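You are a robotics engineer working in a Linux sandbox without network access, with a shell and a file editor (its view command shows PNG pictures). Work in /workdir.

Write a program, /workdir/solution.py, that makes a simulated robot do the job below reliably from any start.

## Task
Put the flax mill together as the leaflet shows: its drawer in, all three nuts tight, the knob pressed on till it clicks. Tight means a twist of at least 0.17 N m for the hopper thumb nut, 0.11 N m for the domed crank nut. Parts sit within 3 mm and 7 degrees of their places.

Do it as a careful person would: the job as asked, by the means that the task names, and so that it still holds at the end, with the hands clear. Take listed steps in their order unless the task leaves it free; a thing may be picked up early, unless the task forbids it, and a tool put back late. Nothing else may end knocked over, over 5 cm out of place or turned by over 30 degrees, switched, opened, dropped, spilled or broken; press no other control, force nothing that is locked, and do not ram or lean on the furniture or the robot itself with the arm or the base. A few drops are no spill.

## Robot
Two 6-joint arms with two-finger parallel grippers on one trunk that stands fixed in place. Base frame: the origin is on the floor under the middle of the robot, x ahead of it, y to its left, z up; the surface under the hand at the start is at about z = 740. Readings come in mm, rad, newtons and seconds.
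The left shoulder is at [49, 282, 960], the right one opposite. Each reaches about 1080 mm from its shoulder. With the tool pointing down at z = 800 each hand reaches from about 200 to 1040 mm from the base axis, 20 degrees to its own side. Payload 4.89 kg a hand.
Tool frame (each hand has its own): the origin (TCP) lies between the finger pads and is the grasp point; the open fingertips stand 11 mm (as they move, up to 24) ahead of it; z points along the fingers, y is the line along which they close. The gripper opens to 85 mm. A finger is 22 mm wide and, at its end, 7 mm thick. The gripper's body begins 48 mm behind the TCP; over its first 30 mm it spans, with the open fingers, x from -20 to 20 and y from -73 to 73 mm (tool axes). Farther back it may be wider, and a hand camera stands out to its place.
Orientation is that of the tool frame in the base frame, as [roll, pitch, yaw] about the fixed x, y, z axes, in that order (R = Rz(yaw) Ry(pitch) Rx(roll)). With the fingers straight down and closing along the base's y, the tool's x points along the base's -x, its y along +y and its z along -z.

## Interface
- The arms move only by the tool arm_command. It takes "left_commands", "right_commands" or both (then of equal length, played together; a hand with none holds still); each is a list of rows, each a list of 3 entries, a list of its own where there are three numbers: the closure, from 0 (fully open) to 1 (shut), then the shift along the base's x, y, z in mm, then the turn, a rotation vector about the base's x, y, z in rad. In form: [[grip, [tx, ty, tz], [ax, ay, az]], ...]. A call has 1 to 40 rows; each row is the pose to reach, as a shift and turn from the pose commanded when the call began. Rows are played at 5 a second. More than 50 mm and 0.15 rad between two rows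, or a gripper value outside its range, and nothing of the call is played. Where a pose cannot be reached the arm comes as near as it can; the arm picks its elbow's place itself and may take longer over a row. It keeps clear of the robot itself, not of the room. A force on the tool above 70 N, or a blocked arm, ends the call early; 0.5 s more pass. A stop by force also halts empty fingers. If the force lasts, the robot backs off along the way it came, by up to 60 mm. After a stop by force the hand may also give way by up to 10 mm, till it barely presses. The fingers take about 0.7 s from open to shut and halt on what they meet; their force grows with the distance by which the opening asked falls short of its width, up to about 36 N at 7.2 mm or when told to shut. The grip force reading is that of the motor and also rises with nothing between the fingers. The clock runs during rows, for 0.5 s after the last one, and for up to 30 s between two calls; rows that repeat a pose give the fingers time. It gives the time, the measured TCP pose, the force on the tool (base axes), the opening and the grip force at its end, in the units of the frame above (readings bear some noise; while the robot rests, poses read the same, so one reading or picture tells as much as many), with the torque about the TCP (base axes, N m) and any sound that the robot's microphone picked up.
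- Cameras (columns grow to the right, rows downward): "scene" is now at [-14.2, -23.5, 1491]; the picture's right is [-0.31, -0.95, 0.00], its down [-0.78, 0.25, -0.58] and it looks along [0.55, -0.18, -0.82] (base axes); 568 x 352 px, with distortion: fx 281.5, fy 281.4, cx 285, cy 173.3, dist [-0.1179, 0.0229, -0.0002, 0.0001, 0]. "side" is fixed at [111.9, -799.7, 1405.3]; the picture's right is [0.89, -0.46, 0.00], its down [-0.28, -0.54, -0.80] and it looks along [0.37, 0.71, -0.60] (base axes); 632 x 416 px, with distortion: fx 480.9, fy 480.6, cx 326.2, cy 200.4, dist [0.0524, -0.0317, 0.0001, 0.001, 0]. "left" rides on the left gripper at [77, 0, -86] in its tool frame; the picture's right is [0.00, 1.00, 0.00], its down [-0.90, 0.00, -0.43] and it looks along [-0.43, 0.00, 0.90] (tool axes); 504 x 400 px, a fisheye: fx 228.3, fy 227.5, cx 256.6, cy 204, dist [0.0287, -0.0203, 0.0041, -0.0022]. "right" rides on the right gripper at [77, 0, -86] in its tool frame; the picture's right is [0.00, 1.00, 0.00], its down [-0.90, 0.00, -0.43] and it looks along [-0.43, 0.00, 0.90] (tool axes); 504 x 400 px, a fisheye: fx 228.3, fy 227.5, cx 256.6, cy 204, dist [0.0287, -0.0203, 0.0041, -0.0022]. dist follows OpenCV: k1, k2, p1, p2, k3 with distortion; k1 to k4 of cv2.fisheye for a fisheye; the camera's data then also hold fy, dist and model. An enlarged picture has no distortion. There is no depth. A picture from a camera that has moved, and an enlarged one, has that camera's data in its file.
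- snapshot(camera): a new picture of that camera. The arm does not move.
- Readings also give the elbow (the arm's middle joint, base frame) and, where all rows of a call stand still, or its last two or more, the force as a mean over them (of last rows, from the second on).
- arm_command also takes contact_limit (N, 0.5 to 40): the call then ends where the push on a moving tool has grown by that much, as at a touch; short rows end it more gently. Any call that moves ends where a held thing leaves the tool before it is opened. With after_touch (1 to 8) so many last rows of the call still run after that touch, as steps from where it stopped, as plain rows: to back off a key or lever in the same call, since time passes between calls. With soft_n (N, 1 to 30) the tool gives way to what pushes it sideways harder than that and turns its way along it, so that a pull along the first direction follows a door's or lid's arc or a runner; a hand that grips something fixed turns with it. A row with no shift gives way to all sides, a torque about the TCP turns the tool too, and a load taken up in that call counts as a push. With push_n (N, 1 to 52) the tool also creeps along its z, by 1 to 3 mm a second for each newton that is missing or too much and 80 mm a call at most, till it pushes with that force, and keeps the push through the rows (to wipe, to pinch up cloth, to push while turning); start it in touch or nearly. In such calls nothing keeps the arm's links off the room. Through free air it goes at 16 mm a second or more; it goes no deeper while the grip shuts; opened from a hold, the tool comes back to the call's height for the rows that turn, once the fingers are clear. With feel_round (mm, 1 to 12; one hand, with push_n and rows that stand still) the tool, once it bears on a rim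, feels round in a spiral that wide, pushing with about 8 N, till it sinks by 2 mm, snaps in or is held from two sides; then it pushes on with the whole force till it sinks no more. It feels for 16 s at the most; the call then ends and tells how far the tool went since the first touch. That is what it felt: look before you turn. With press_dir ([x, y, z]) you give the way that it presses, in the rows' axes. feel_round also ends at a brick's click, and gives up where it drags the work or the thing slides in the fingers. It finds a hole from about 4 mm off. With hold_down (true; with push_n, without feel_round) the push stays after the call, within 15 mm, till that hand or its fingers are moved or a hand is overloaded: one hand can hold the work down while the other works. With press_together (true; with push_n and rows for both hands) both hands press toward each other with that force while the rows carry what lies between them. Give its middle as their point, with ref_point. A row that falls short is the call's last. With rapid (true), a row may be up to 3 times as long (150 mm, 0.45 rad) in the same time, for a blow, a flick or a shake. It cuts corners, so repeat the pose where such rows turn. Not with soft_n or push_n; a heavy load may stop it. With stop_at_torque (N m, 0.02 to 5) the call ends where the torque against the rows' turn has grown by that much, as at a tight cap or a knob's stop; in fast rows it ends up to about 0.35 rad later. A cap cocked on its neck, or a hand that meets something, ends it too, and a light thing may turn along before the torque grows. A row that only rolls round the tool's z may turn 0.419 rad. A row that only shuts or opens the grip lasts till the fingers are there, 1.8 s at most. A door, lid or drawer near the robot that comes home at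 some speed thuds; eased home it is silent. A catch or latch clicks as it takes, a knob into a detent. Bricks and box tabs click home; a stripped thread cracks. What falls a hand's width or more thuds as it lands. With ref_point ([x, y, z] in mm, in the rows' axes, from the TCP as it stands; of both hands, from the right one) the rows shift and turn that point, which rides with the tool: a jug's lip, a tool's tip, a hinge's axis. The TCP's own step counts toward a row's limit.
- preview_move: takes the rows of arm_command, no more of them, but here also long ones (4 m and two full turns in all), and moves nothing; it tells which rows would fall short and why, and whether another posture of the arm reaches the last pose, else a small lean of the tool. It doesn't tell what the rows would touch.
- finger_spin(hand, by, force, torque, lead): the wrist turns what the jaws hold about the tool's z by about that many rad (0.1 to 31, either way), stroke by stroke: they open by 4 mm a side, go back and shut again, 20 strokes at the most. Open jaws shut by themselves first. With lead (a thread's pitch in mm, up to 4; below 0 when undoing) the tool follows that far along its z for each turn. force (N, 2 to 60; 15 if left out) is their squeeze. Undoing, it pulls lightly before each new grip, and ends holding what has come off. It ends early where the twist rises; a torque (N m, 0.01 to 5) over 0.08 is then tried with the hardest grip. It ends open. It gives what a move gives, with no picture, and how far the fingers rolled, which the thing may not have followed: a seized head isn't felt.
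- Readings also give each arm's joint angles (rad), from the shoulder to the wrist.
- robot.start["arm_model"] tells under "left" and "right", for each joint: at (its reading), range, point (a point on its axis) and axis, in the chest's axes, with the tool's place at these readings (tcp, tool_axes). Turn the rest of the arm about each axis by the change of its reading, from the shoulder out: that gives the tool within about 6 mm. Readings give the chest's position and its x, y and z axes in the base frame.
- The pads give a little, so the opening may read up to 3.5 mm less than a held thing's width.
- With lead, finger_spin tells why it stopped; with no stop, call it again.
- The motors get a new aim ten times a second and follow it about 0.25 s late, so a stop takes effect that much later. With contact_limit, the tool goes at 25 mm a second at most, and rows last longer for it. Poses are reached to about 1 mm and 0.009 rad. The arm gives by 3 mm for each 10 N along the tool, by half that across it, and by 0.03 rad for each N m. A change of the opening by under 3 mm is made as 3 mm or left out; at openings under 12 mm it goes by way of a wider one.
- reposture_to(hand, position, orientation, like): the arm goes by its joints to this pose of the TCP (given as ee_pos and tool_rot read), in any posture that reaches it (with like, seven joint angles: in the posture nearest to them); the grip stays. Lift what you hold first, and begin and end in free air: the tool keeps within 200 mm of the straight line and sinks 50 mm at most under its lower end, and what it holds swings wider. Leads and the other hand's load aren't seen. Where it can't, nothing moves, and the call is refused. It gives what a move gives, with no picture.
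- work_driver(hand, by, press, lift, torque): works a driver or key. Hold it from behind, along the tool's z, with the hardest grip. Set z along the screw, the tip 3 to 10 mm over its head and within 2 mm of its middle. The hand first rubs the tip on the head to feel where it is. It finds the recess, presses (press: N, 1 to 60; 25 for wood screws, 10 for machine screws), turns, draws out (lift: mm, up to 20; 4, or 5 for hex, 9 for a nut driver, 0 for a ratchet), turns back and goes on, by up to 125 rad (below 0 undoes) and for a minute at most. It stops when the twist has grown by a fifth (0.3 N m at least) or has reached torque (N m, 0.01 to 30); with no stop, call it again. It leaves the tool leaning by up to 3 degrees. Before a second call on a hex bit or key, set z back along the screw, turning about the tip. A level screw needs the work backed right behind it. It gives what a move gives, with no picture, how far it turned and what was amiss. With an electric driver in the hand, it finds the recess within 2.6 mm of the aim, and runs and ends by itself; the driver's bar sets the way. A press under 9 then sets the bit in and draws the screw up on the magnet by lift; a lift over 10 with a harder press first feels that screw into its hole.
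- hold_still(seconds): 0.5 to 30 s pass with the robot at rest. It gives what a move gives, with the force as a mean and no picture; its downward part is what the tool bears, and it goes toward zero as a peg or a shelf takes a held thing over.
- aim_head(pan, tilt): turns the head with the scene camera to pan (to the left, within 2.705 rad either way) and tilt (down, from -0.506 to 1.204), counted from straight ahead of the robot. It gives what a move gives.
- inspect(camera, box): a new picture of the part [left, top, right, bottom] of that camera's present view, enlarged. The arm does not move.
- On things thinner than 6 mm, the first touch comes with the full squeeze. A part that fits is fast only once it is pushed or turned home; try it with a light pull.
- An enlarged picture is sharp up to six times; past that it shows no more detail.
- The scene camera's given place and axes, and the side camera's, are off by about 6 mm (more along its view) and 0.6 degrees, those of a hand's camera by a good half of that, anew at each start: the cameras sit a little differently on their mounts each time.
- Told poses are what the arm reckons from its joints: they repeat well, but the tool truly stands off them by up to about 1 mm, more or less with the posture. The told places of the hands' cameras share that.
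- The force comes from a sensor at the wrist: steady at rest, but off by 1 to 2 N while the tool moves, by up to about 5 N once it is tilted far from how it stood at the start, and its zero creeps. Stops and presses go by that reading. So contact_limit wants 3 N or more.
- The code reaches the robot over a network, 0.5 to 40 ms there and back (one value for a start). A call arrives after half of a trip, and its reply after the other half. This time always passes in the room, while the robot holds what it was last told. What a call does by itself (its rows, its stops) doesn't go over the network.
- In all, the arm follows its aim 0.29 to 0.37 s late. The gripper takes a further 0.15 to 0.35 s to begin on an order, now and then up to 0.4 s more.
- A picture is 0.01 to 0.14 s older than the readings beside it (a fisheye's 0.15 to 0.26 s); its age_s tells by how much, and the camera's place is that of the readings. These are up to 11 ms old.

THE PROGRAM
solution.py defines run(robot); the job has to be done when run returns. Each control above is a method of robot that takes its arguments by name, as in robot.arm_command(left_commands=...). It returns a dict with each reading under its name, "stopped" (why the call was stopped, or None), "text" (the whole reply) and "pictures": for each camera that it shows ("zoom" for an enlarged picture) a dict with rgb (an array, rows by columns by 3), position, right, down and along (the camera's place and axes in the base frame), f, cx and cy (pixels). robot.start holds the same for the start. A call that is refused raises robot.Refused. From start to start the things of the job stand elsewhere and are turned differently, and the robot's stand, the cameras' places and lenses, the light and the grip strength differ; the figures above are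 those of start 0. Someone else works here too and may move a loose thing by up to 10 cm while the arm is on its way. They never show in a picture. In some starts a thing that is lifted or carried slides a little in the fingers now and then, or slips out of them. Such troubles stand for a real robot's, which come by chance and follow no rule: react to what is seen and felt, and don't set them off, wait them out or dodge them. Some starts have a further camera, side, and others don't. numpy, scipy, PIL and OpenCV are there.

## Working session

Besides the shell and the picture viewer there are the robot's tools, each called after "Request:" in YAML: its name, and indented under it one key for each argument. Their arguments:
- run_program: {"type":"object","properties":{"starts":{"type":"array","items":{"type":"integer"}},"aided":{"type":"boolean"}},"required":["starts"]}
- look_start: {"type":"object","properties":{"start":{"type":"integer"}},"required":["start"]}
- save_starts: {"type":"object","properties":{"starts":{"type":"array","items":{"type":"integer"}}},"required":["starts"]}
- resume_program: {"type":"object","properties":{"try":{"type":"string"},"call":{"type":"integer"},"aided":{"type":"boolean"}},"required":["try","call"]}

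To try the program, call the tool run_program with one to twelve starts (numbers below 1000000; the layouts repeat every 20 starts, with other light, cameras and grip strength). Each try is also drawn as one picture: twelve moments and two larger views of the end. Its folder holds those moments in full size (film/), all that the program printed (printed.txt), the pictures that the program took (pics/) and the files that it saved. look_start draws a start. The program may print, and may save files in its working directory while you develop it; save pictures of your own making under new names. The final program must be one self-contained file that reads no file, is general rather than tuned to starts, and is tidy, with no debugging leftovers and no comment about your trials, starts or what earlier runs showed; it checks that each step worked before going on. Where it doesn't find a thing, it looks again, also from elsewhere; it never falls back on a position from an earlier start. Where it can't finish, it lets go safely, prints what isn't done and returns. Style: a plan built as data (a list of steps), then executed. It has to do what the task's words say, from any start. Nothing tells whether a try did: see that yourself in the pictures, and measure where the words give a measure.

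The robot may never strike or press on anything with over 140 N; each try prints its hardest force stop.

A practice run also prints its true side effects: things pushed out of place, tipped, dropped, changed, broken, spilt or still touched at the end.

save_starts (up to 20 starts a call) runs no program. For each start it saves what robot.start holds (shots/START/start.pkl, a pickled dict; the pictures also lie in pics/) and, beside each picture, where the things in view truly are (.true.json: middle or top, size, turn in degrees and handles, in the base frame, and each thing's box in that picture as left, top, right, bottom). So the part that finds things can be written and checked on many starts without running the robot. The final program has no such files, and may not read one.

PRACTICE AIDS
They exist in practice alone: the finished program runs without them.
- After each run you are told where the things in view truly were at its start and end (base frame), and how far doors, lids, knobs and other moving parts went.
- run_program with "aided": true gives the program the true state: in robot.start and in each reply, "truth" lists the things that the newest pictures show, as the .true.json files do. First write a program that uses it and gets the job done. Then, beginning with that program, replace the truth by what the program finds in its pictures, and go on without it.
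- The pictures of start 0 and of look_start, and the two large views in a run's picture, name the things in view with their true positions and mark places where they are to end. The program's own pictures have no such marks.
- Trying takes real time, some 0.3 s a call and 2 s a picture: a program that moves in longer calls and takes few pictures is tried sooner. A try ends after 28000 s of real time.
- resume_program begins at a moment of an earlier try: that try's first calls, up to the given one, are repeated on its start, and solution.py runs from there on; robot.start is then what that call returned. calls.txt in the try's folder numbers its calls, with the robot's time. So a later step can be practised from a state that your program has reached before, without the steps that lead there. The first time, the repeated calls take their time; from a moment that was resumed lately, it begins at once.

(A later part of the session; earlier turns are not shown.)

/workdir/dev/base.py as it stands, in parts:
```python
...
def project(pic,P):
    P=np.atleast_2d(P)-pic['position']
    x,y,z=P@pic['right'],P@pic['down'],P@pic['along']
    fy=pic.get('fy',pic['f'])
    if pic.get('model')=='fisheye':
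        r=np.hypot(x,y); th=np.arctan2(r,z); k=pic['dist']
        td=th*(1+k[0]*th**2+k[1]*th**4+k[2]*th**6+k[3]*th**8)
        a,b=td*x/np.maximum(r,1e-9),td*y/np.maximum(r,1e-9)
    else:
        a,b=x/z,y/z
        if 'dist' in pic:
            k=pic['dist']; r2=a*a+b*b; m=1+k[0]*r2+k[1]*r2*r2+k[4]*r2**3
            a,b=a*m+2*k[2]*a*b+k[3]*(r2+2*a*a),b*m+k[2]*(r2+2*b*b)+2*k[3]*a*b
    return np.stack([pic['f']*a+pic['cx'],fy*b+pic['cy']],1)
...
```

```bash
cd /workdir; cat > dev/shapes.py <<'E'
import numpy as np
import cv2
from scipy.spatial.transform import Rotation


def pose(xyz=(0, 0, 0), yaw=0.0, rot=None):
    """A 4 x 4 pose from a place and either a turn about z or a rotation matrix."""
    out = np.eye(4)
    out[:3, :3] = Rotation.from_rotvec([0, 0, yaw]).as_matrix() if rot is None else rot
    out[:3, 3] = xyz
    return out


def turn(x=0.0, y=0.0, z=0.0):
    return pose(rot=Rotation.from_rotvec([x, y, z]).as_matrix())


def apply(frame, points):
    return np.asarray(points, float) @ frame[:3, :3].T + frame[:3, 3]


inv = np.linalg.inv


class Lathe:
    """A solid of revolution, given by (radius, height) corners from the bottom up.

    A corner marked with a third entry is rounded: it shows no edge."""

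    def __init__(self, colour, corners, frame=np.eye(4), hollow=False):
        self.colour, self.frame, self.back, self.hollow = colour, frame, inv(frame), hollow
        self.r, self.z = np.array([c[:2] for c in corners], float).T
        self.sharp = [len(c) == 2 for c in corners]

    def contains(self, points):
        p = apply(self.back, points)
        return np.hypot(p[..., 0], p[..., 1]) <= np.interp(p[..., 2], self.z, self.r, -1, -1)

    def edges(self):
        points, tangents = [np.zeros((0, 3))], [np.zeros((0, 3))]
        for r, z, sharp in zip(self.r, self.z, self.sharp):
            if sharp and r > 0:
                a = np.linspace(0, 2 * np.pi, 4 * int(4 + round(r * 0.7)), endpoint=False) + 0.03
                points.append(np.c_[r * np.cos(a), r * np.sin(a), a * 0 + z])
                tangents.append(np.c_[-np.sin(a), np.cos(a), a * 0])
        return apply(self.frame, np.vstack(points)), np.vstack(tangents) @ self.frame[:3, :3].T

    def outline(self, eye):
        """Where the sides turn away from an eye."""
        if self.hollow:
            return np.zeros((0, 3)), np.zeros((0, 3))
        e = apply(self.back, eye)
        rho, phi = max(np.hypot(e[0], e[1]), 1e-6), np.arctan2(e[1], e[0])
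        points, tangents = [np.zeros((0, 3))], [np.zeros((0, 3))]
        for r0, z0, r1, z1 in zip(self.r, self.z, self.r[1:], self.z[1:]):
            dr, dz = r1 - r0, z1 - z0
            c = (dz * r0 - dr * (z0 - e[2])) / (max(dz, 1e-6) * rho)
            if abs(c) < 1 and dz > 1.5:
                n = int(np.hypot(dr, dz) / 1.5) + 1
                t = (np.arange(n)[:, None] + 0.5) / n
                for a in (phi + np.arccos(c), phi - np.arccos(c)):
                    step = np.array([dr * np.cos(a), dr * np.sin(a), dz])
                    points.append([r0 * np.cos(a), r0 * np.sin(a), z0] + t * step)
                    tangents.append(t * 0 + step / np.linalg.norm(step))
        return apply(self.frame, np.vstack(points)), np.vstack(tangents) @ self.frame[:3, :3].T


class Block:
    """A box, given by its spans along x, y and z."""

    def __init__(self, colour, x, y, z, hollow=False, frame=np.eye(4)):
        self.colour, self.hollow, self.frame, self.back = colour, hollow, frame, inv(frame)
        self.low, self.high = np.array([x, y, z], float).T

    def contains(self, points):
        p = apply(self.back, points)
        return np.all((p >= self.low) & (p <= self.high), axis=-1)

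    def edges(self):
        points, tangents = [], []
        size = self.high - self.low
        for k in range(3):
            n = int(np.sqrt(size[k] * 5)) + 1
            for a, b in ((0, 0), (0, 1), (1, 0), (1, 1)):
                t = np.empty((n, 3))
                t[:, k], t[:, k - 1], t[:, k - 2] = (np.arange(n) + 1.0) / (n + 1), a, b
                points.append(self.low + t * size)
                tangents.append(t * 0 + np.eye(3)[k])
        return apply(self.frame, np.vstack(points)), np.vstack(tangents) @ self.frame[:3, :3].T

    def outline(self, eye):
        return np.zeros((0, 3)), np.zeros((0, 3))


AROUND = np.array([[x, y, z] for x in (-1, 1) for y in (-1, 1) for z in (-1, 1)], float)


class Shape:
    """Solids added to, or hollowed out of, each other in the order given."""

    def __init__(self, *solids):
        self.solids = solids
        points, tangents = map(np.vstack, zip(*[s.edges() for s in solids]))
        around = self.contains(points[:, None] + 0.3 * AROUND).sum(1)
        flat = np.zeros(len(points), bool)
        for k in range(3):
            side = self.contains(points[:, None] + 0.3 * AROUND) == (AROUND[:, k] > 0)
            flat |= side.all(1) | ~side.any(1)
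        keep = (around > 0) & (around < 8)
        self.keep = keep
        self.points, self.tangents = points[keep], tangents[keep]

    def contains(self, points):
        inside = np.zeros(points.shape[:-1], bool)
        for s in self.solids:
            inside = inside & ~s.contains(points) if s.hollow else inside | s.contains(points)
        return inside

    def edges(self, eye):
        points, tangents = zip(*[s.outline(eye) for s in self.solids])
        return np.vstack((self.points,) + points), np.vstack((self.tangents,) + tangents)


RAY = np.r_[0.9, 1.6, np.arange(2.5, 12, 1.5), np.arange(12, 40, 2.5), np.arange(40, 130, 4.0)]


def visible(points, eye, things):
    """Which of the points an eye sees past the (shape, pose) pairs."""
    way = eye - points
    way /= np.linalg.norm(way, axis=1, keepdims=True)
    probes = points[:, None] + RAY[:, None] * way[:, None]
    seen = np.ones(len(points), bool)
    for shape, frame in things:
        seen[seen] = ~shape.contains(apply(inv(frame), probes[seen])).any(1)
    return seen
E
cat > dev/meas.py <<'E'
import sys; sys.path.insert(0,'/workdir/dev')
from shapes import *
import pickle,json
from scipy import ndimage
from layouts import layout
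np.set_printoptions(precision=3,suppress=True,linewidth=160)
NOM=pose([76.7,0,-86.7],rot=Rotation.from_euler('xyz',[-0.445,0,np.pi/2]).as_matrix())
def load(run,name):
    d=pickle.load(open(f'/workdir/runs/{run}/{name}.pkl','rb')); z=d['pic']
    R=Rotation.from_matrix(np.stack([z['right'],z['down'],z['along']],1)).as_matrix()
    d['cam']=pose(z['position'],rot=R); d['name']=name
    if 'p' in d: d['tool']=pose(d['p'],rot=d['R'])
    d['img']=cv2.GaussianBlur(np.log(z['rgb'].astype(np.float32)+15),(0,0),1.0)
    return d
def proj(d,cam,P):
    q=apply(inv(cam),P); z=d['pic']
    return q[:,:2]/q[:,2:]*z['f']+[z['cx'],z['cy']]
def delta(v): return pose(v[:3],rot=Rotation.from_rotvec(np.array(v[3:])/100).as_matrix())
def search(d,uv,n,rng):
    t=np.arange(-rng-1,rng+1.01,0.5)
    xy=(uv[:,None]+t[None,:,None]*n[:,None]).astype(np.float32)
    pr=cv2.remap(d['img'],xy[...,0],xy[...,1],cv2.INTER_CUBIC,borderMode=cv2.BORDER_REPLICATE)
    g=np.linalg.norm(pr[:,2:]-pr[:,:-2],axis=2); t=t[1:-1]
    pk=(g[:,1:-1]>g[:,:-2])&(g[:,1:-1]>=g[:,2:])
    s=g[:,1:-1]/(g[:,1:-1]+0.04)*pk*np.exp(-0.5*(t[1:-1]/(rng*0.6))**2)
    j=s.argmax(1)+1; i=np.arange(len(uv))
    a,b,c=g[i,j-1],g[i,j],g[i,j+1]
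    off=t[j]+0.25*(a-c)/np.minimum(a-2*b+c,-1e-9)
    w=(s.max(1)>0)*np.clip((b-0.008)/(b+0.04),0,1)
    h,wd=d['img'].shape[:2]
    w*=(uv[:,0]>rng)&(uv[:,0]<wd-rng)&(uv[:,1]>rng)&(uv[:,1]<h-rng)
    return np.clip(off,-rng-1,rng+1),w
def bundle(views,build,x0,prior,rngs,verbose=True):
    """build(x)-> list of (shape,pose,cam) per view"""
    x=np.array(x0,float); prior=np.array(prior,float); x0=x.copy()
    for rng in rngs:
        B=build(x); data=[]
        for d,(sh,F,cam) in zip(views,B):
            eye=apply(inv(F),cam[:3,3]); P,T=sh.edges(eye); P=apply(F,P); T=T@F[:3,:3].T
            vis=visible(P,cam[:3,3],[(sh,F)])
            uv=proj(d,cam,P); t=proj(d,cam,P+0.1*T)-uv; t/=np.linalg.norm(t,axis=1,keepdims=True)+1e-12
            n=np.c_[-t[:,1],t[:,0]]
            sc=np.linalg.norm(P.mean(0)-cam[:3,3])/d['pic']['f']
            off,w=search(d,uv,n,max(2,np.ceil(rng/sc))); w=w*vis
            data.append((uv,n,off,w,sc))
        J=[]
        for k in range(len(x)):
            col=[]
            for eps in (1e-3,-1e-3,None):
                if eps is None: col=[np.zeros(len(u[0])) for u in data]; print('no derivative',k); break
                y=x.copy(); y[k]+=eps; col=[]
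                try:
                    for d,(sh,F,cam),(uv,n,off,w,sc) in zip(views,build(y),data):
                        P,T=sh.edges(apply(inv(F),cam[:3,3]))
                        col.append(((proj(d,cam,apply(F,P))-uv)*n).sum(1)/eps)
                    if max(np.abs(c).max() for c in col)<500: break
                except ValueError: pass
            J.append(np.concatenate(col))
        J=np.array(J).T; off=np.concatenate([u[2] for u in data]); w=np.concatenate([u[3] for u in data]); sc=np.concatenate([u[2]*0+u[4] for u in data])
        dx=np.zeros(len(x))
        for it in range(6):
            r=off-J@dx; s=np.maximum(rng*0.3/sc,0.5); ww=w/(1+(r/s)**2)**2/np.maximum(s,1)
            A=J.T@(J*ww[:,None])+np.diag(1/prior**2); dx=np.linalg.solve(A,J.T@(ww*off)+(x0-x)/prior**2)
        x+=dx
    if verbose:
        k=0
        for d,u in zip(views,data):
            n=len(u[2]); rr=r[k:k+n]; ww_=ww[k:k+n]; k+=n
            print(d['name'],'rms px %.2f'%np.sqrt((ww_*rr**2).sum()/max(ww_.sum(),1e-9)),'inl %.0f'%ww_.sum(), 'mm/px %.3f'%u[4])
    return x,np.sqrt(np.diag(np.linalg.inv(A)))
def overlay(views,B,out,cols=3,S=1.3):
    ims=[]
    for d,(sh,F,cam) in zip(views,B):
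        im=cv2.resize((255*(d['pic']['rgb'][...,::-1]/255.)**0.7).astype(np.uint8),None,fx=S,fy=S,interpolation=cv2.INTER_CUBIC)
        P,T=sh.edges(apply(inv(F),cam[:3,3])); P=apply(F,P); v=visible(P,cam[:3,3],[(sh,F)])
        for u in proj(d,cam,P[v]): cv2.circle(im,tuple(int(k) for k in np.round(((u+0.5)*S-0.5)*16)),14,(0,0,255),-1,cv2.LINE_AA,4)
        ims.append(im)
    while len(ims)%cols: ims.append(ims[0]*0)
    cv2.imwrite(out,np.vstack([np.hstack(ims[i:i+cols]) for i in range(0,len(ims),cols)]))
E
cat > dev/m1.py <<'E'
from meas import *
V=[load('004_start3','cal%d'%i) for i in range(8)]
def cover(p):
    R,c,r,ci,h=p
    return Shape(Lathe('wood',[(R,0.5,0),(R,h-c),(R-c,h)]),Lathe('wood',[(r,-1,0),(r,h-ci),(r+ci,h),(r+ci,h+1,0)],hollow=True))
for mode in('cam','tool'):
  for dims in (1e-4,1):
    def build(x):
        sh=cover(x[9:]); F=pose(x[6:9])
        return [(sh,F,(d['cam'] if mode=='cam' else d['tool']@NOM)@delta(x[:6])) for d in V]
    if dims<1: x0=[0]*6+[388,-147,740]+[28,1,11.2,1.2,9]
    else: x0=x
    x,s=bundle(V,build,x0,[5,5,5,1,1,1,3,3,1]+[dims]*4+[1e-4],[8,8,6,6,4,4,3,2,2,1,1,.6,.4,.4] if dims<1 else [.6,.4,.4,.3],dims==1)
    print(mode,x,s)
  overlay(V,build(x),f'/workdir/pics/o_{mode}.png',4,1)
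E
cd dev; time python3 m1.py
```

```text
cam [  -1.478    3.974   -1.549    0.641   -0.522    2.022  388.991 -145.834  740.388   28.       1.      11.2      1.2      9.   ] [0.058 0.416 0.872 0.028 0.028 0.148 0.014 0.012 0.967 0.    0.    0.    0.    0.   ]
cal0 rms px 0.25 inl 129 mm/px 0.162
cal1 rms px 0.27 inl 120 mm/px 0.162
cal2 rms px 0.52 inl 24 mm/px 0.162
cal3 rms px 0.43 inl 32 mm/px 0.160
cal4 rms px 0.45 inl 29 mm/px 0.159
cal5 rms px 0.42 inl 47 mm/px 0.161
cal6 rms px 0.40 inl 75 mm/px 0.159
cal7 rms px 0.35 inl 41 mm/px 0.176
cam [  -1.903    3.736   -4.659    0.461   -0.336    1.796  389.031 -145.857  740.614   28.594    1.191   11.441    1.238    9.   ] [0.073 0.419 0.906 0.031 0.036 0.182 0.014 0.012 0.972 0.042 0.02  0.023 0.023 0.   ]
tool [  -1.613    4.632   -0.853    1.161   -0.252    0.673  388.182 -146.589  740.29    28.       1.      11.2      1.2      9.   ] [0.064 0.417 0.872 0.032 0.032 0.151 0.013 0.011 0.965 0.    0.    0.    0.    0.   ]
cal0 rms px 0.19 inl 154 mm/px 0.165
cal1 rms px 0.36 inl 68 mm/px 0.165
cal2 rms px 0.46 inl 46 mm/px 0.164
cal3 rms px 0.24 inl 128 mm/px 0.163
cal4 rms px 0.28 inl 120 mm/px 0.162
cal5 rms px 0.20 inl 149 mm/px 0.165
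cal6 rms px 0.47 inl 38 mm/px 0.162
cal7 rms px 0.25 inl 79 mm/px 0.177
tool [  -2.442    3.665   -8.553    0.546    0.124    0.253  388.229 -146.544  740.432   29.221    1.237   11.703    1.25     9.   ] [0.052 0.415 0.882 0.024 0.024 0.11  0.012 0.011 0.968 0.025 0.016 0.016 0.018 0.   ]
real	0m2.212s
user	0m2.218s
sys	0m0.116s
```

```bash
cd /workdir/dev; cat > m2.py <<'E'
from meas import *
V=[load('004_start3','body_'+i) for i in 'abcdefg']
def body(p):
    H,sx,pr,pc,nw,nl,dep,pinh,sw,s0,s1,hr,ho,top,X,Y=p
    S=[Block('wood',(-X,X),(-Y,Y),(0,H)),
       Lathe('wood',[(pr,H-dep),(pr,H-pc,0),(pr+pc,H),(pr+pc,H+1,0)],hollow=True),
       Block('wood',(-nw,nw),(-nl,nl),(H-dep,H),True),
       Block('wood',(-sw,sw),(-Y,40),(s0,s1),True),
       Lathe('steel',[(3,H-dep-1,0),(3,pinh-1,0),(2.1,pinh)])]
    for k in(-1,1):
        S.append(Lathe('steel',[(2.95,H-1,0),(2.95,top-1,0),(2.05,top)],pose([k*sx,0,0])))
        for m in(-1,1): S.append(Lathe('wood',[(hr,H-dep-8,0),(hr,H-dep)],pose([k*ho,m*ho,0]),hollow=True))
    return Shape(*S)
p0=[78,64,21.5,1.2,5.6,27.8,12,76,28,10,46,3.2,8.8,99,82,52]
def build(x):
    sh=body(x[10:]); F=pose(x[6:9],np.radians(x[9]))
    return [(sh,F,d['tool']@NOM@delta(x[:6])) for d in V]
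x=np.array([-1.6,3,-1,1,-0.2,0.3,584,-66,740,-98]+p0)
overlay(V,build(x),'/workdir/pics/o.png',4,1)
E
python3 m2.py
```

```text
(no output)
```

View /workdir/pics/o.png

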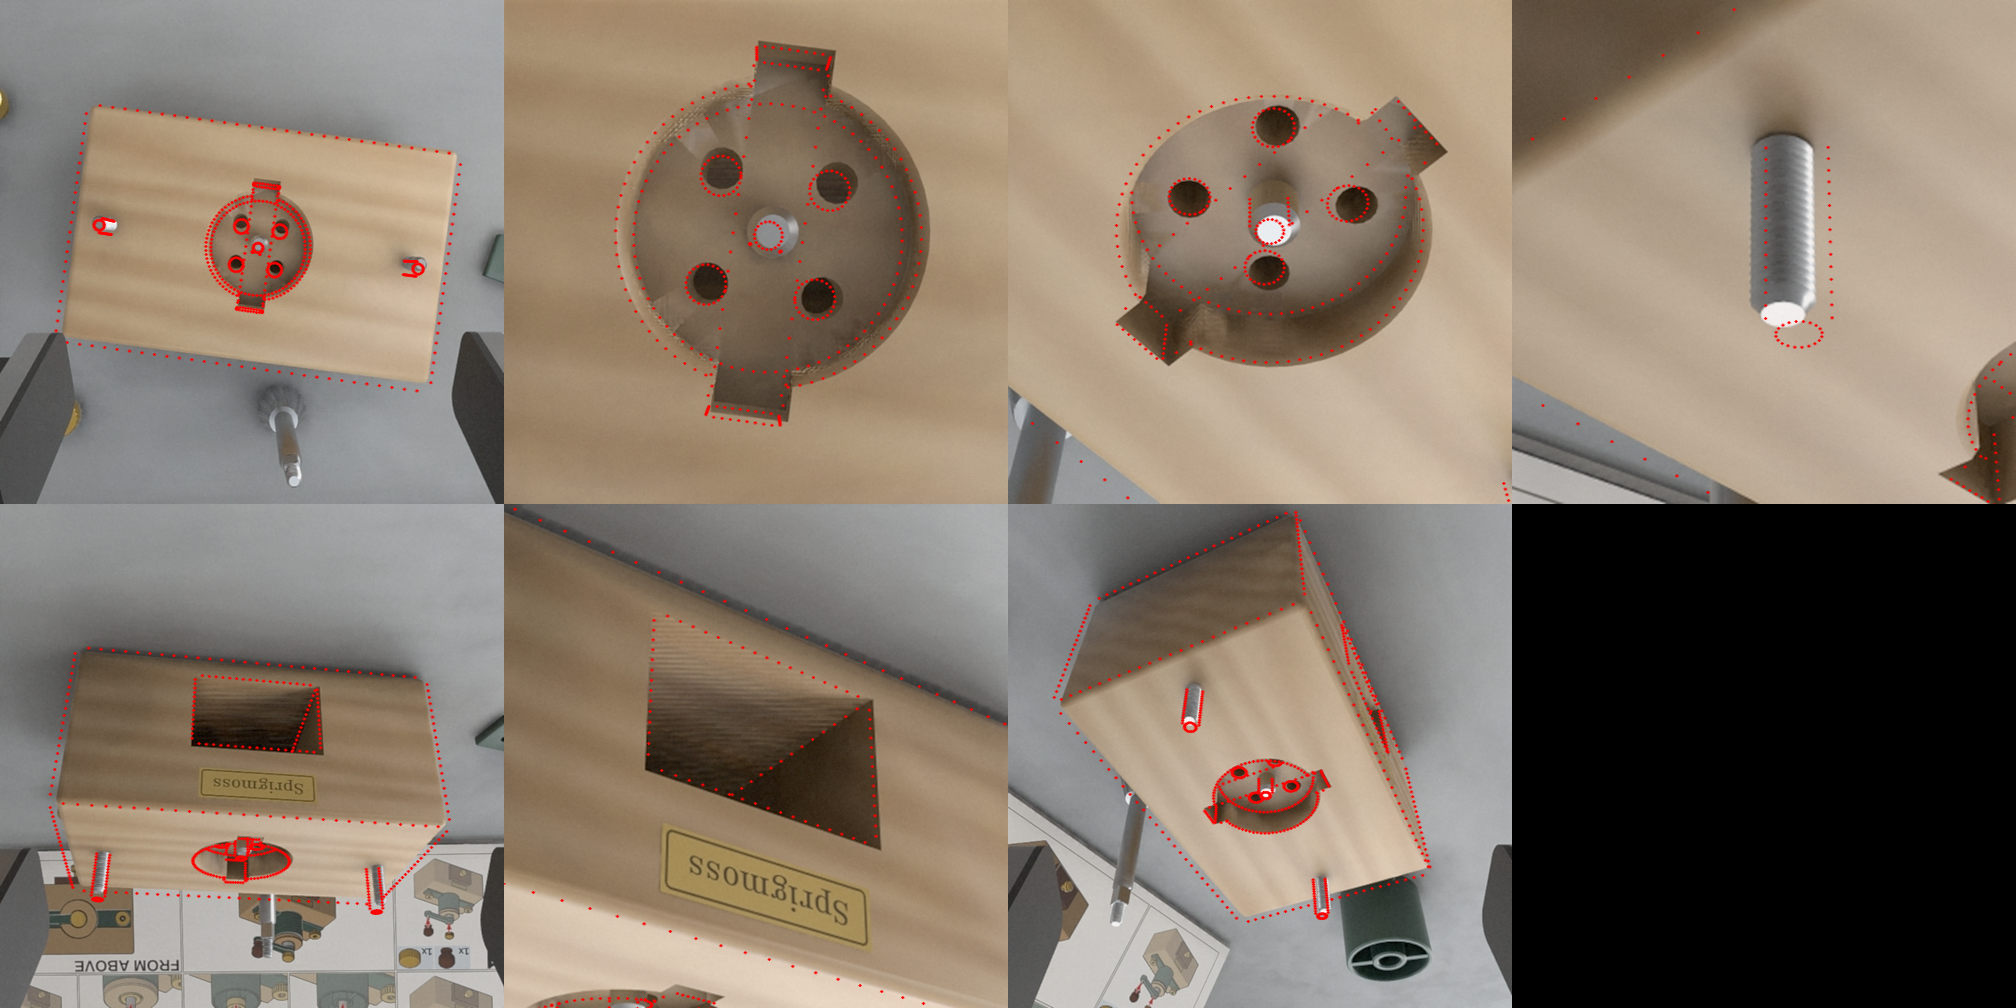

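```bash
cd /workdir/dev; python3 - <<'E'
s=open('shapes.py').read()
a=s.index('AROUND ='); b=s.index('    def contains(self, points):\n        inside')
s=s[:a]+'''class Shape:
    """Solids added to, or hollowed out of, each other in the order given."""

    def __init__(self, *solids):
        self.solids = solids
        points, tangents = map(np.vstack, zip(*[s.edges() for s in solids]))
        u = np.cross(tangents, [0.31, 0.47, 0.83])
        u /= np.linalg.norm(u, axis=1, keepdims=True)
        a = np.arange(16)[:, None, None] * np.pi / 8
        around = self.contains(points + 0.15 * (np.cos(a) * u + np.sin(a) * np.cross(tangents, u))).sum(0)
        crease = (around > 0) & (around < 16) & (np.abs(around - 8) > 1)
        self.points, self.tangents = points[crease], tangents[crease]

'''+s[b:]
open('shapes.py','w').write(s)
E
cat > m2.py <<'E'
from meas import *
V=[load('004_start3','body_'+i) for i in 'abcdefg']
from functools import lru_cache
@lru_cache(100)
def body(p):
    H,sx,pr,pc,nw,nl,dep,pinh,sw,s0,s1,hr,ho,top,X,Y,YS,pinr,pint,sr,st,HB=p
    S=[Block('wood',(-X,X),(-Y,Y),(0,H)),
       Lathe('wood',[(pr,H-dep,0),(pr,H-pc,0),(pr+pc,H),(pr+pc,H+1,0)],hollow=True),
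       Block('wood',(-nw,nw),(-nl,nl),(H-dep,H),True),
       Block('wood',(-sw,sw),(-Y,40),(s0,s1),True),
       Lathe('steel',[(pinr,H-dep-1,0),(pinr,pinh-1,0),(pint,pinh)])]
    for k in(-1,1):
        S.append(Lathe('steel',[(sr,H-1,0),(sr,top-1,0),(st,top)],pose([k*sx,0,0])))
        for m in(-1,1): S.append(Lathe('wood',[(hr,H-dep-8,0),(hr,H-dep)],pose([k*ho,m*ho,0]),hollow=True))
    sh=Shape(*S)
    P=sh.points; outer=((abs(P[:,0])>X-.01)*1+(abs(P[:,1])>Y-.01)+(P[:,2]>H-.01)+(P[:,2]<.01))>=2
    P[outer]=P[outer]-np.sign(P[outer]-[0,0,40])*HB*(abs(P[outer]-[0,0,H/2])>np.array([X,Y,H/2])-.01)
    return sh
names='H,sx,pr,pc,nw,nl,dep,pinh,sw,s0,s1,hr,ho,top,X,Y,YS,pinr,pint,sr,st,HB'.split(',')
p0=[78,64,21.5,1.2,5.6,27.8,12,76,28,10,46,3.2,8.8,98.5,82,51.5,0,3.4,2.3,2.8,2.05,0.6]
for mode in ('cam','tool'):
    def build(x):
        sh=body(tuple(x[10:32])); F=pose(x[6:9],np.radians(x[9]))
        return [(sh,F,(d['cam'] if mode=='cam' else d['tool']@NOM)@delta(x[:6])@delta(x[32+6*i:38+6*i])) for i,d in enumerate(V)]
    x=np.array([-1.6,3,-1,1,-0.2,0.3,584,-66,740,-98]+p0+[0]*42)
    pd=[0.3]*22; pd[14]=1e-3
    x,s=bundle(V,build,x,[3,3,3,1,1,1,1,1,.1,1]+[.05]*22+[.1,.1,.1,.03,.03,.03]*7,[4,3,3,2,2,1.5],False)
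    x[32:]=0
    x,s=bundle(V,build,x,[3,3,3,1,1,1,1,1,.01,1]+pd+[.1,.1,.1,.03,.03,.03]*7,[1.5,1.2,1,.8,.7,.6,.5,.5,.4])
    print(mode,x[:10]); print({n:round(float(v),2) for n,v in zip(names,x[10:32])}); print(x[32:].reshape(-1,6))
overlay(V,build(x),'/workdir/pics/o.png',4,1)
E
time python3 m2.py
```

```text
body_a rms px 0.28 inl 147 mm/px 0.481
body_b rms px 0.26 inl 151 mm/px 0.174
body_c rms px 0.24 inl 137 mm/px 0.168
body_d rms px 0.40 inl 21 mm/px 0.126
body_e rms px 0.29 inl 119 mm/px 0.492
body_f rms px 0.26 inl 54 mm/px 0.223
body_g rms px 0.29 inl 153 mm/px 0.468
cam [ -0.4     2.046  -1.973   0.158  -0.24   -0.076 583.719 -63.633 740.059 -97.276]
{'H': 78.87, 'sx': 65.08, 'pr': 21.82, 'pc': 1.52, 'nw': 5.94, 'nl': 27.89, 'dep': 11.82, 'pinh': 75.95, 'sw': 28.58, 's0': 10.11, 's1': 46.08, 'hr': 3.3, 'ho': 9.33, 'top': 98.28, 'X': 82.0, 'Y': 51.49, 'YS': 0.0, 'pinr': 3.86, 'pint': 2.58, 'sr': 2.37, 'st': 2.04, 'HB': 0.52}
[[ 0.154  0.112 -0.012 -0.026  0.035  0.002]
 [-0.183 -0.067 -0.089  0.011 -0.027 -0.   ]
 [ 0.032  0.051  0.077 -0.006  0.008 -0.   ]
 [ 0.183 -0.107  0.002  0.021  0.032 -0.003]
 [-0.068 -0.061  0.023  0.017 -0.019  0.   ]
 [-0.127  0.024  0.012 -0.005 -0.033  0.003]
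 [ 0.007  0.048 -0.017 -0.012  0.005 -0.001]]
body_a rms px 0.25 inl 173 mm/px 0.479
body_b rms px 0.25 inl 156 mm/px 0.174
body_c rms px 0.21 inl 149 mm/px 0.167
body_d rms px 0.60 inl 9 mm/px 0.126
body_e rms px 0.29 inl 116 mm/px 0.491
body_f rms px 0.29 inl 32 mm/px 0.222
body_g rms px 0.27 inl 155 mm/px 0.466
tool [ -1.015   1.744  -1.347   0.116  -0.198   0.561 583.461 -64.753 740.002 -97.669]
{'H': 78.51, 'sx': 64.42, 'pr': 21.8, 'pc': 1.5, 'nw': 5.94, 'nl': 27.82, 'dep': 11.75, 'pinh': 75.68, 'sw': 28.71, 's0': 10.11, 's1': 45.95, 'hr': 3.29, 'ho': 9.3, 'top': 98.46, 'X': 82.0, 'Y': 51.34, 'YS': 0.0, 'pinr': 3.87, 'pint': 2.58, 'sr': 2.74, 'st': 1.9, 'HB': 0.54}
[[ 0.042  0.039  0.025 -0.009  0.01   0.004]
 [-0.022 -0.02  -0.089  0.004 -0.004  0.001]
 [ 0.003  0.011  0.065  0.001  0.002  0.   ]
 [ 0.022 -0.043 -0.005  0.007  0.005 -0.001]
 [-0.06  -0.014  0.008  0.003 -0.017 -0.002]
 [-0.04  -0.026  0.01   0.006 -0.011  0.001]
 [ 0.054  0.053 -0.017 -0.014  0.015 -0.001]]
real	0m9.261s
user	0m12.674s
sys	0m0.156s
```

View /workdir/pics/o.png

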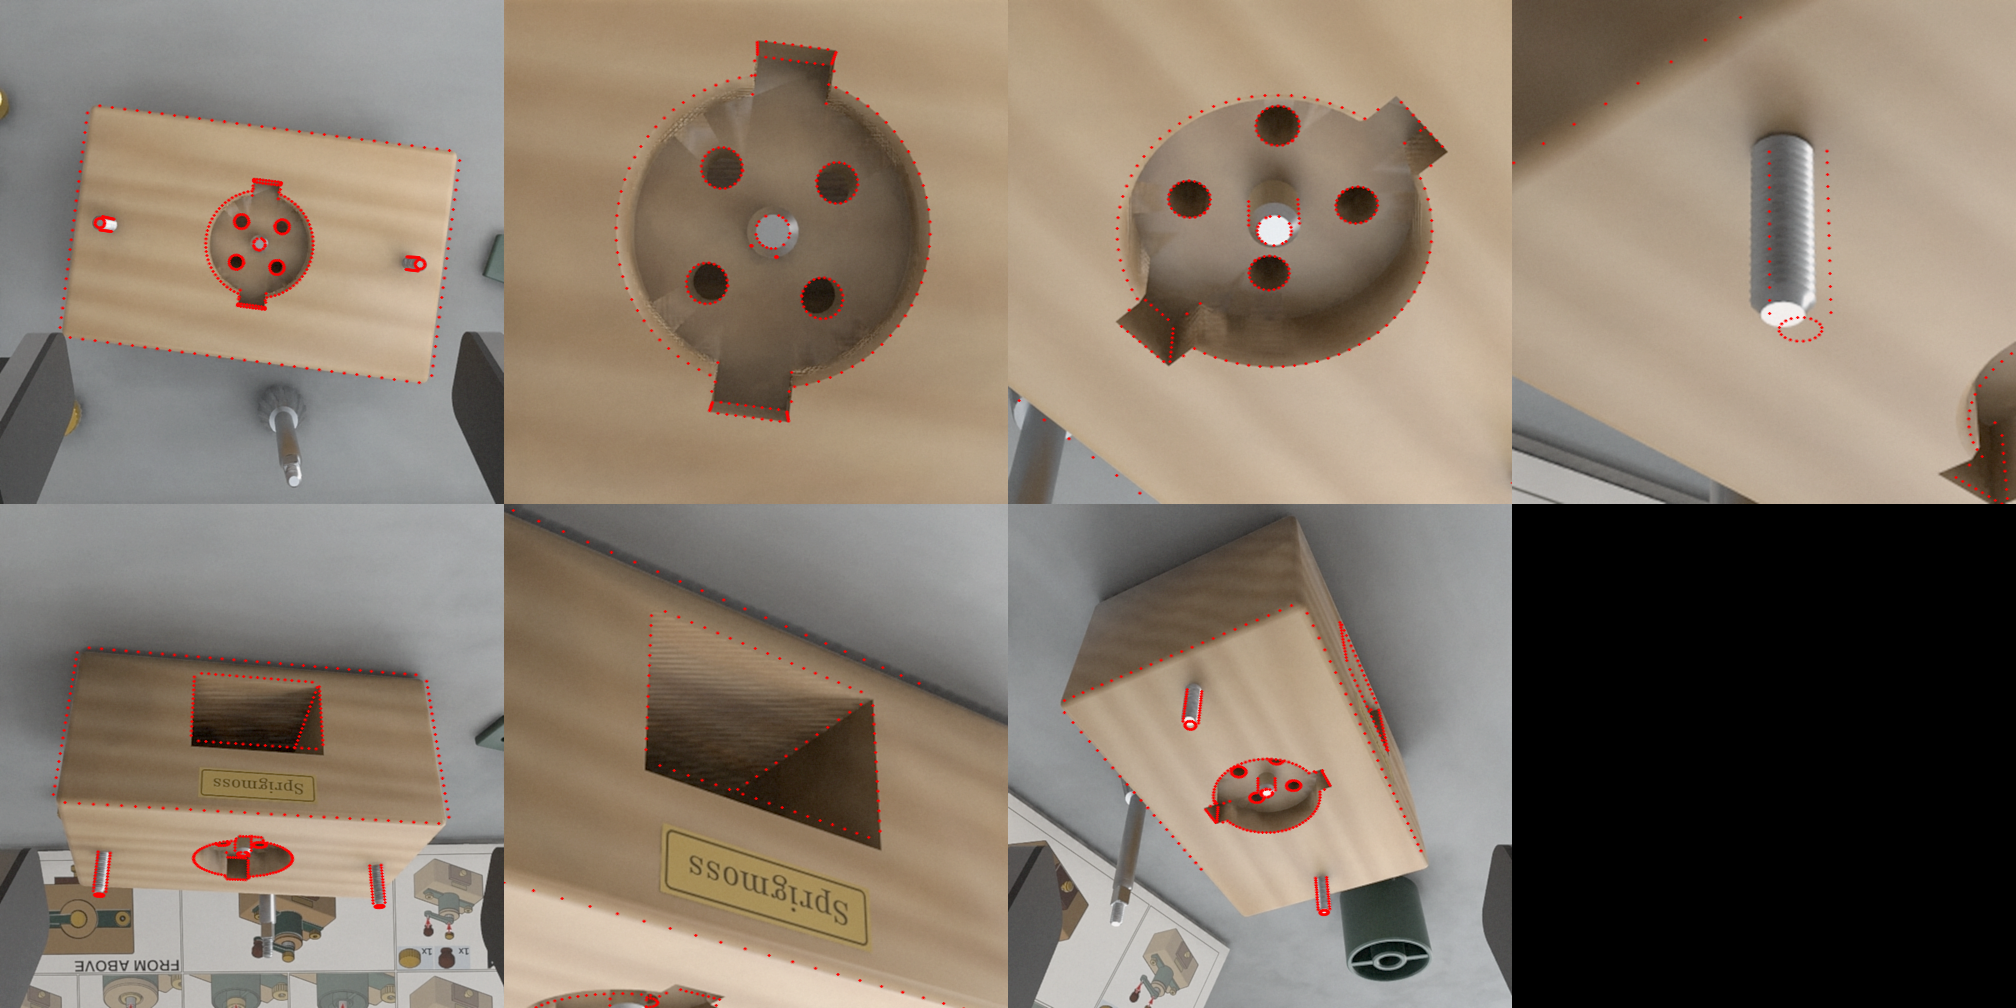

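```bash
cd /workdir/dev; python3 - <<'E'
s=open('m2.py').read()
a=s.index('    P=sh.points'); b=s.index('    return sh')
s=s[:a]+'''    P=sh.points; outer=((abs(P[:,0])>X-.01)*1+(abs(P[:,1])>Y-.01)+(P[:,2]>H-.01)+(P[:,2]<.01))>=2
    sh.points=P[~outer]; sh.tangents=sh.tangents[~outer]
'''+s[b:]
s=s.replace("p0=[78,64,21.5,1.2,5.6,27.8,12,76,28,10,46,3.2,8.8,98.5,82,51.5,0,3.4,2.3,2.8,2.05,0.6]","p0=[78,66,21.5,1.5,6,28,12,75.5,28.6,10,47,3.3,9.3,99,82,52,0,3.9,2.6,2.8,2.05,0.6]").replace("[-1.6,3,-1,1,-0.2,0.3,584,-66,740,-98]","[-1,1.7,-1.3,.1,-0.2,0.5,583.5,-64.8,740,-97.7]").replace("[4,3,3,2,2,1.5]","[3,2,2,1.5]")
open('m2.py','w').write(s)
E
python3 m2.py
```

```text
body_a rms px 0.29 inl 116 mm/px 0.470
body_b rms px 0.25 inl 159 mm/px 0.168
body_c rms px 0.22 inl 147 mm/px 0.163
body_d rms px 0.34 inl 39 mm/px 0.124
body_e rms px 0.28 inl 103 mm/px 0.487
body_f rms px 0.22 inl 50 mm/px 0.221
body_g rms px 0.27 inl 139 mm/px 0.460
cam [ -0.763   2.384  -2.444   0.349  -0.082   0.532 583.701 -63.664 739.986 -97.613]
{'H': 78.63, 'sx': 66.63, 'pr': 21.73, 'pc': 1.73, 'nw': 6.0, 'nl': 28.01, 'dep': 11.86, 'pinh': 75.68, 'sw': 28.82, 's0': 10.07, 's1': 46.97, 'hr': 3.31, 'ho': 9.37, 'top': 98.42, 'X': 82.0, 'Y': 51.74, 'YS': 0.0, 'pinr': 3.92, 'pint': 2.61, 'sr': 2.89, 'st': 1.98, 'HB': 0.6}
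[[ 0.121  0.173 -0.005 -0.039  0.028  0.004]
 [-0.146 -0.097 -0.071  0.015 -0.023 -0.001]
 [ 0.04  -0.079  0.072  0.016  0.008 -0.   ]
 [ 0.078  0.09  -0.007 -0.014  0.012 -0.002]
 [-0.07  -0.099  0.016  0.026 -0.019 -0.001]
 [ 0.007 -0.007  0.003  0.001  0.001 -0.002]
 [-0.03   0.019 -0.009 -0.005 -0.007  0.002]]
body_a rms px 0.25 inl 141 mm/px 0.471
body_b rms px 0.23 inl 168 mm/px 0.169
body_c rms px 0.19 inl 156 mm/px 0.164
body_d rms px 0.30 inl 44 mm/px 0.125
body_e rms px 0.31 inl 93 mm/px 0.489
body_f rms px 0.21 inl 48 mm/px 0.221
body_g rms px 0.29 inl 131 mm/px 0.461
tool [ -1.077   2.286  -3.39    0.309  -0.176   0.406 583.556 -64.755 740.028 -97.586]
{'H': 78.33, 'sx': 66.56, 'pr': 21.81, 'pc': 1.81, 'nw': 6.03, 'nl': 28.18, 'dep': 11.84, 'pinh': 75.48, 'sw': 28.88, 's0': 10.17, 's1': 47.09, 'hr': 3.33, 'ho': 9.42, 'top': 98.39, 'X': 82.0, 'Y': 51.75, 'YS': 0.0, 'pinr': 3.93, 'pint': 2.62, 'sr': 2.91, 'st': 2.0, 'HB': 0.6}
[[ 0.062  0.12  -0.004 -0.027  0.014  0.003]
 [-0.022 -0.082 -0.047  0.012 -0.004  0.   ]
 [-0.035 -0.106  0.053  0.019 -0.005 -0.001]
 [ 0.018  0.105 -0.005 -0.016  0.003  0.001]
 [-0.066 -0.121  0.024  0.035 -0.018 -0.001]
 [ 0.026  0.077 -0.019 -0.021  0.006 -0.003]
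 [ 0.016  0.007 -0.003 -0.002  0.003  0.001]]
```

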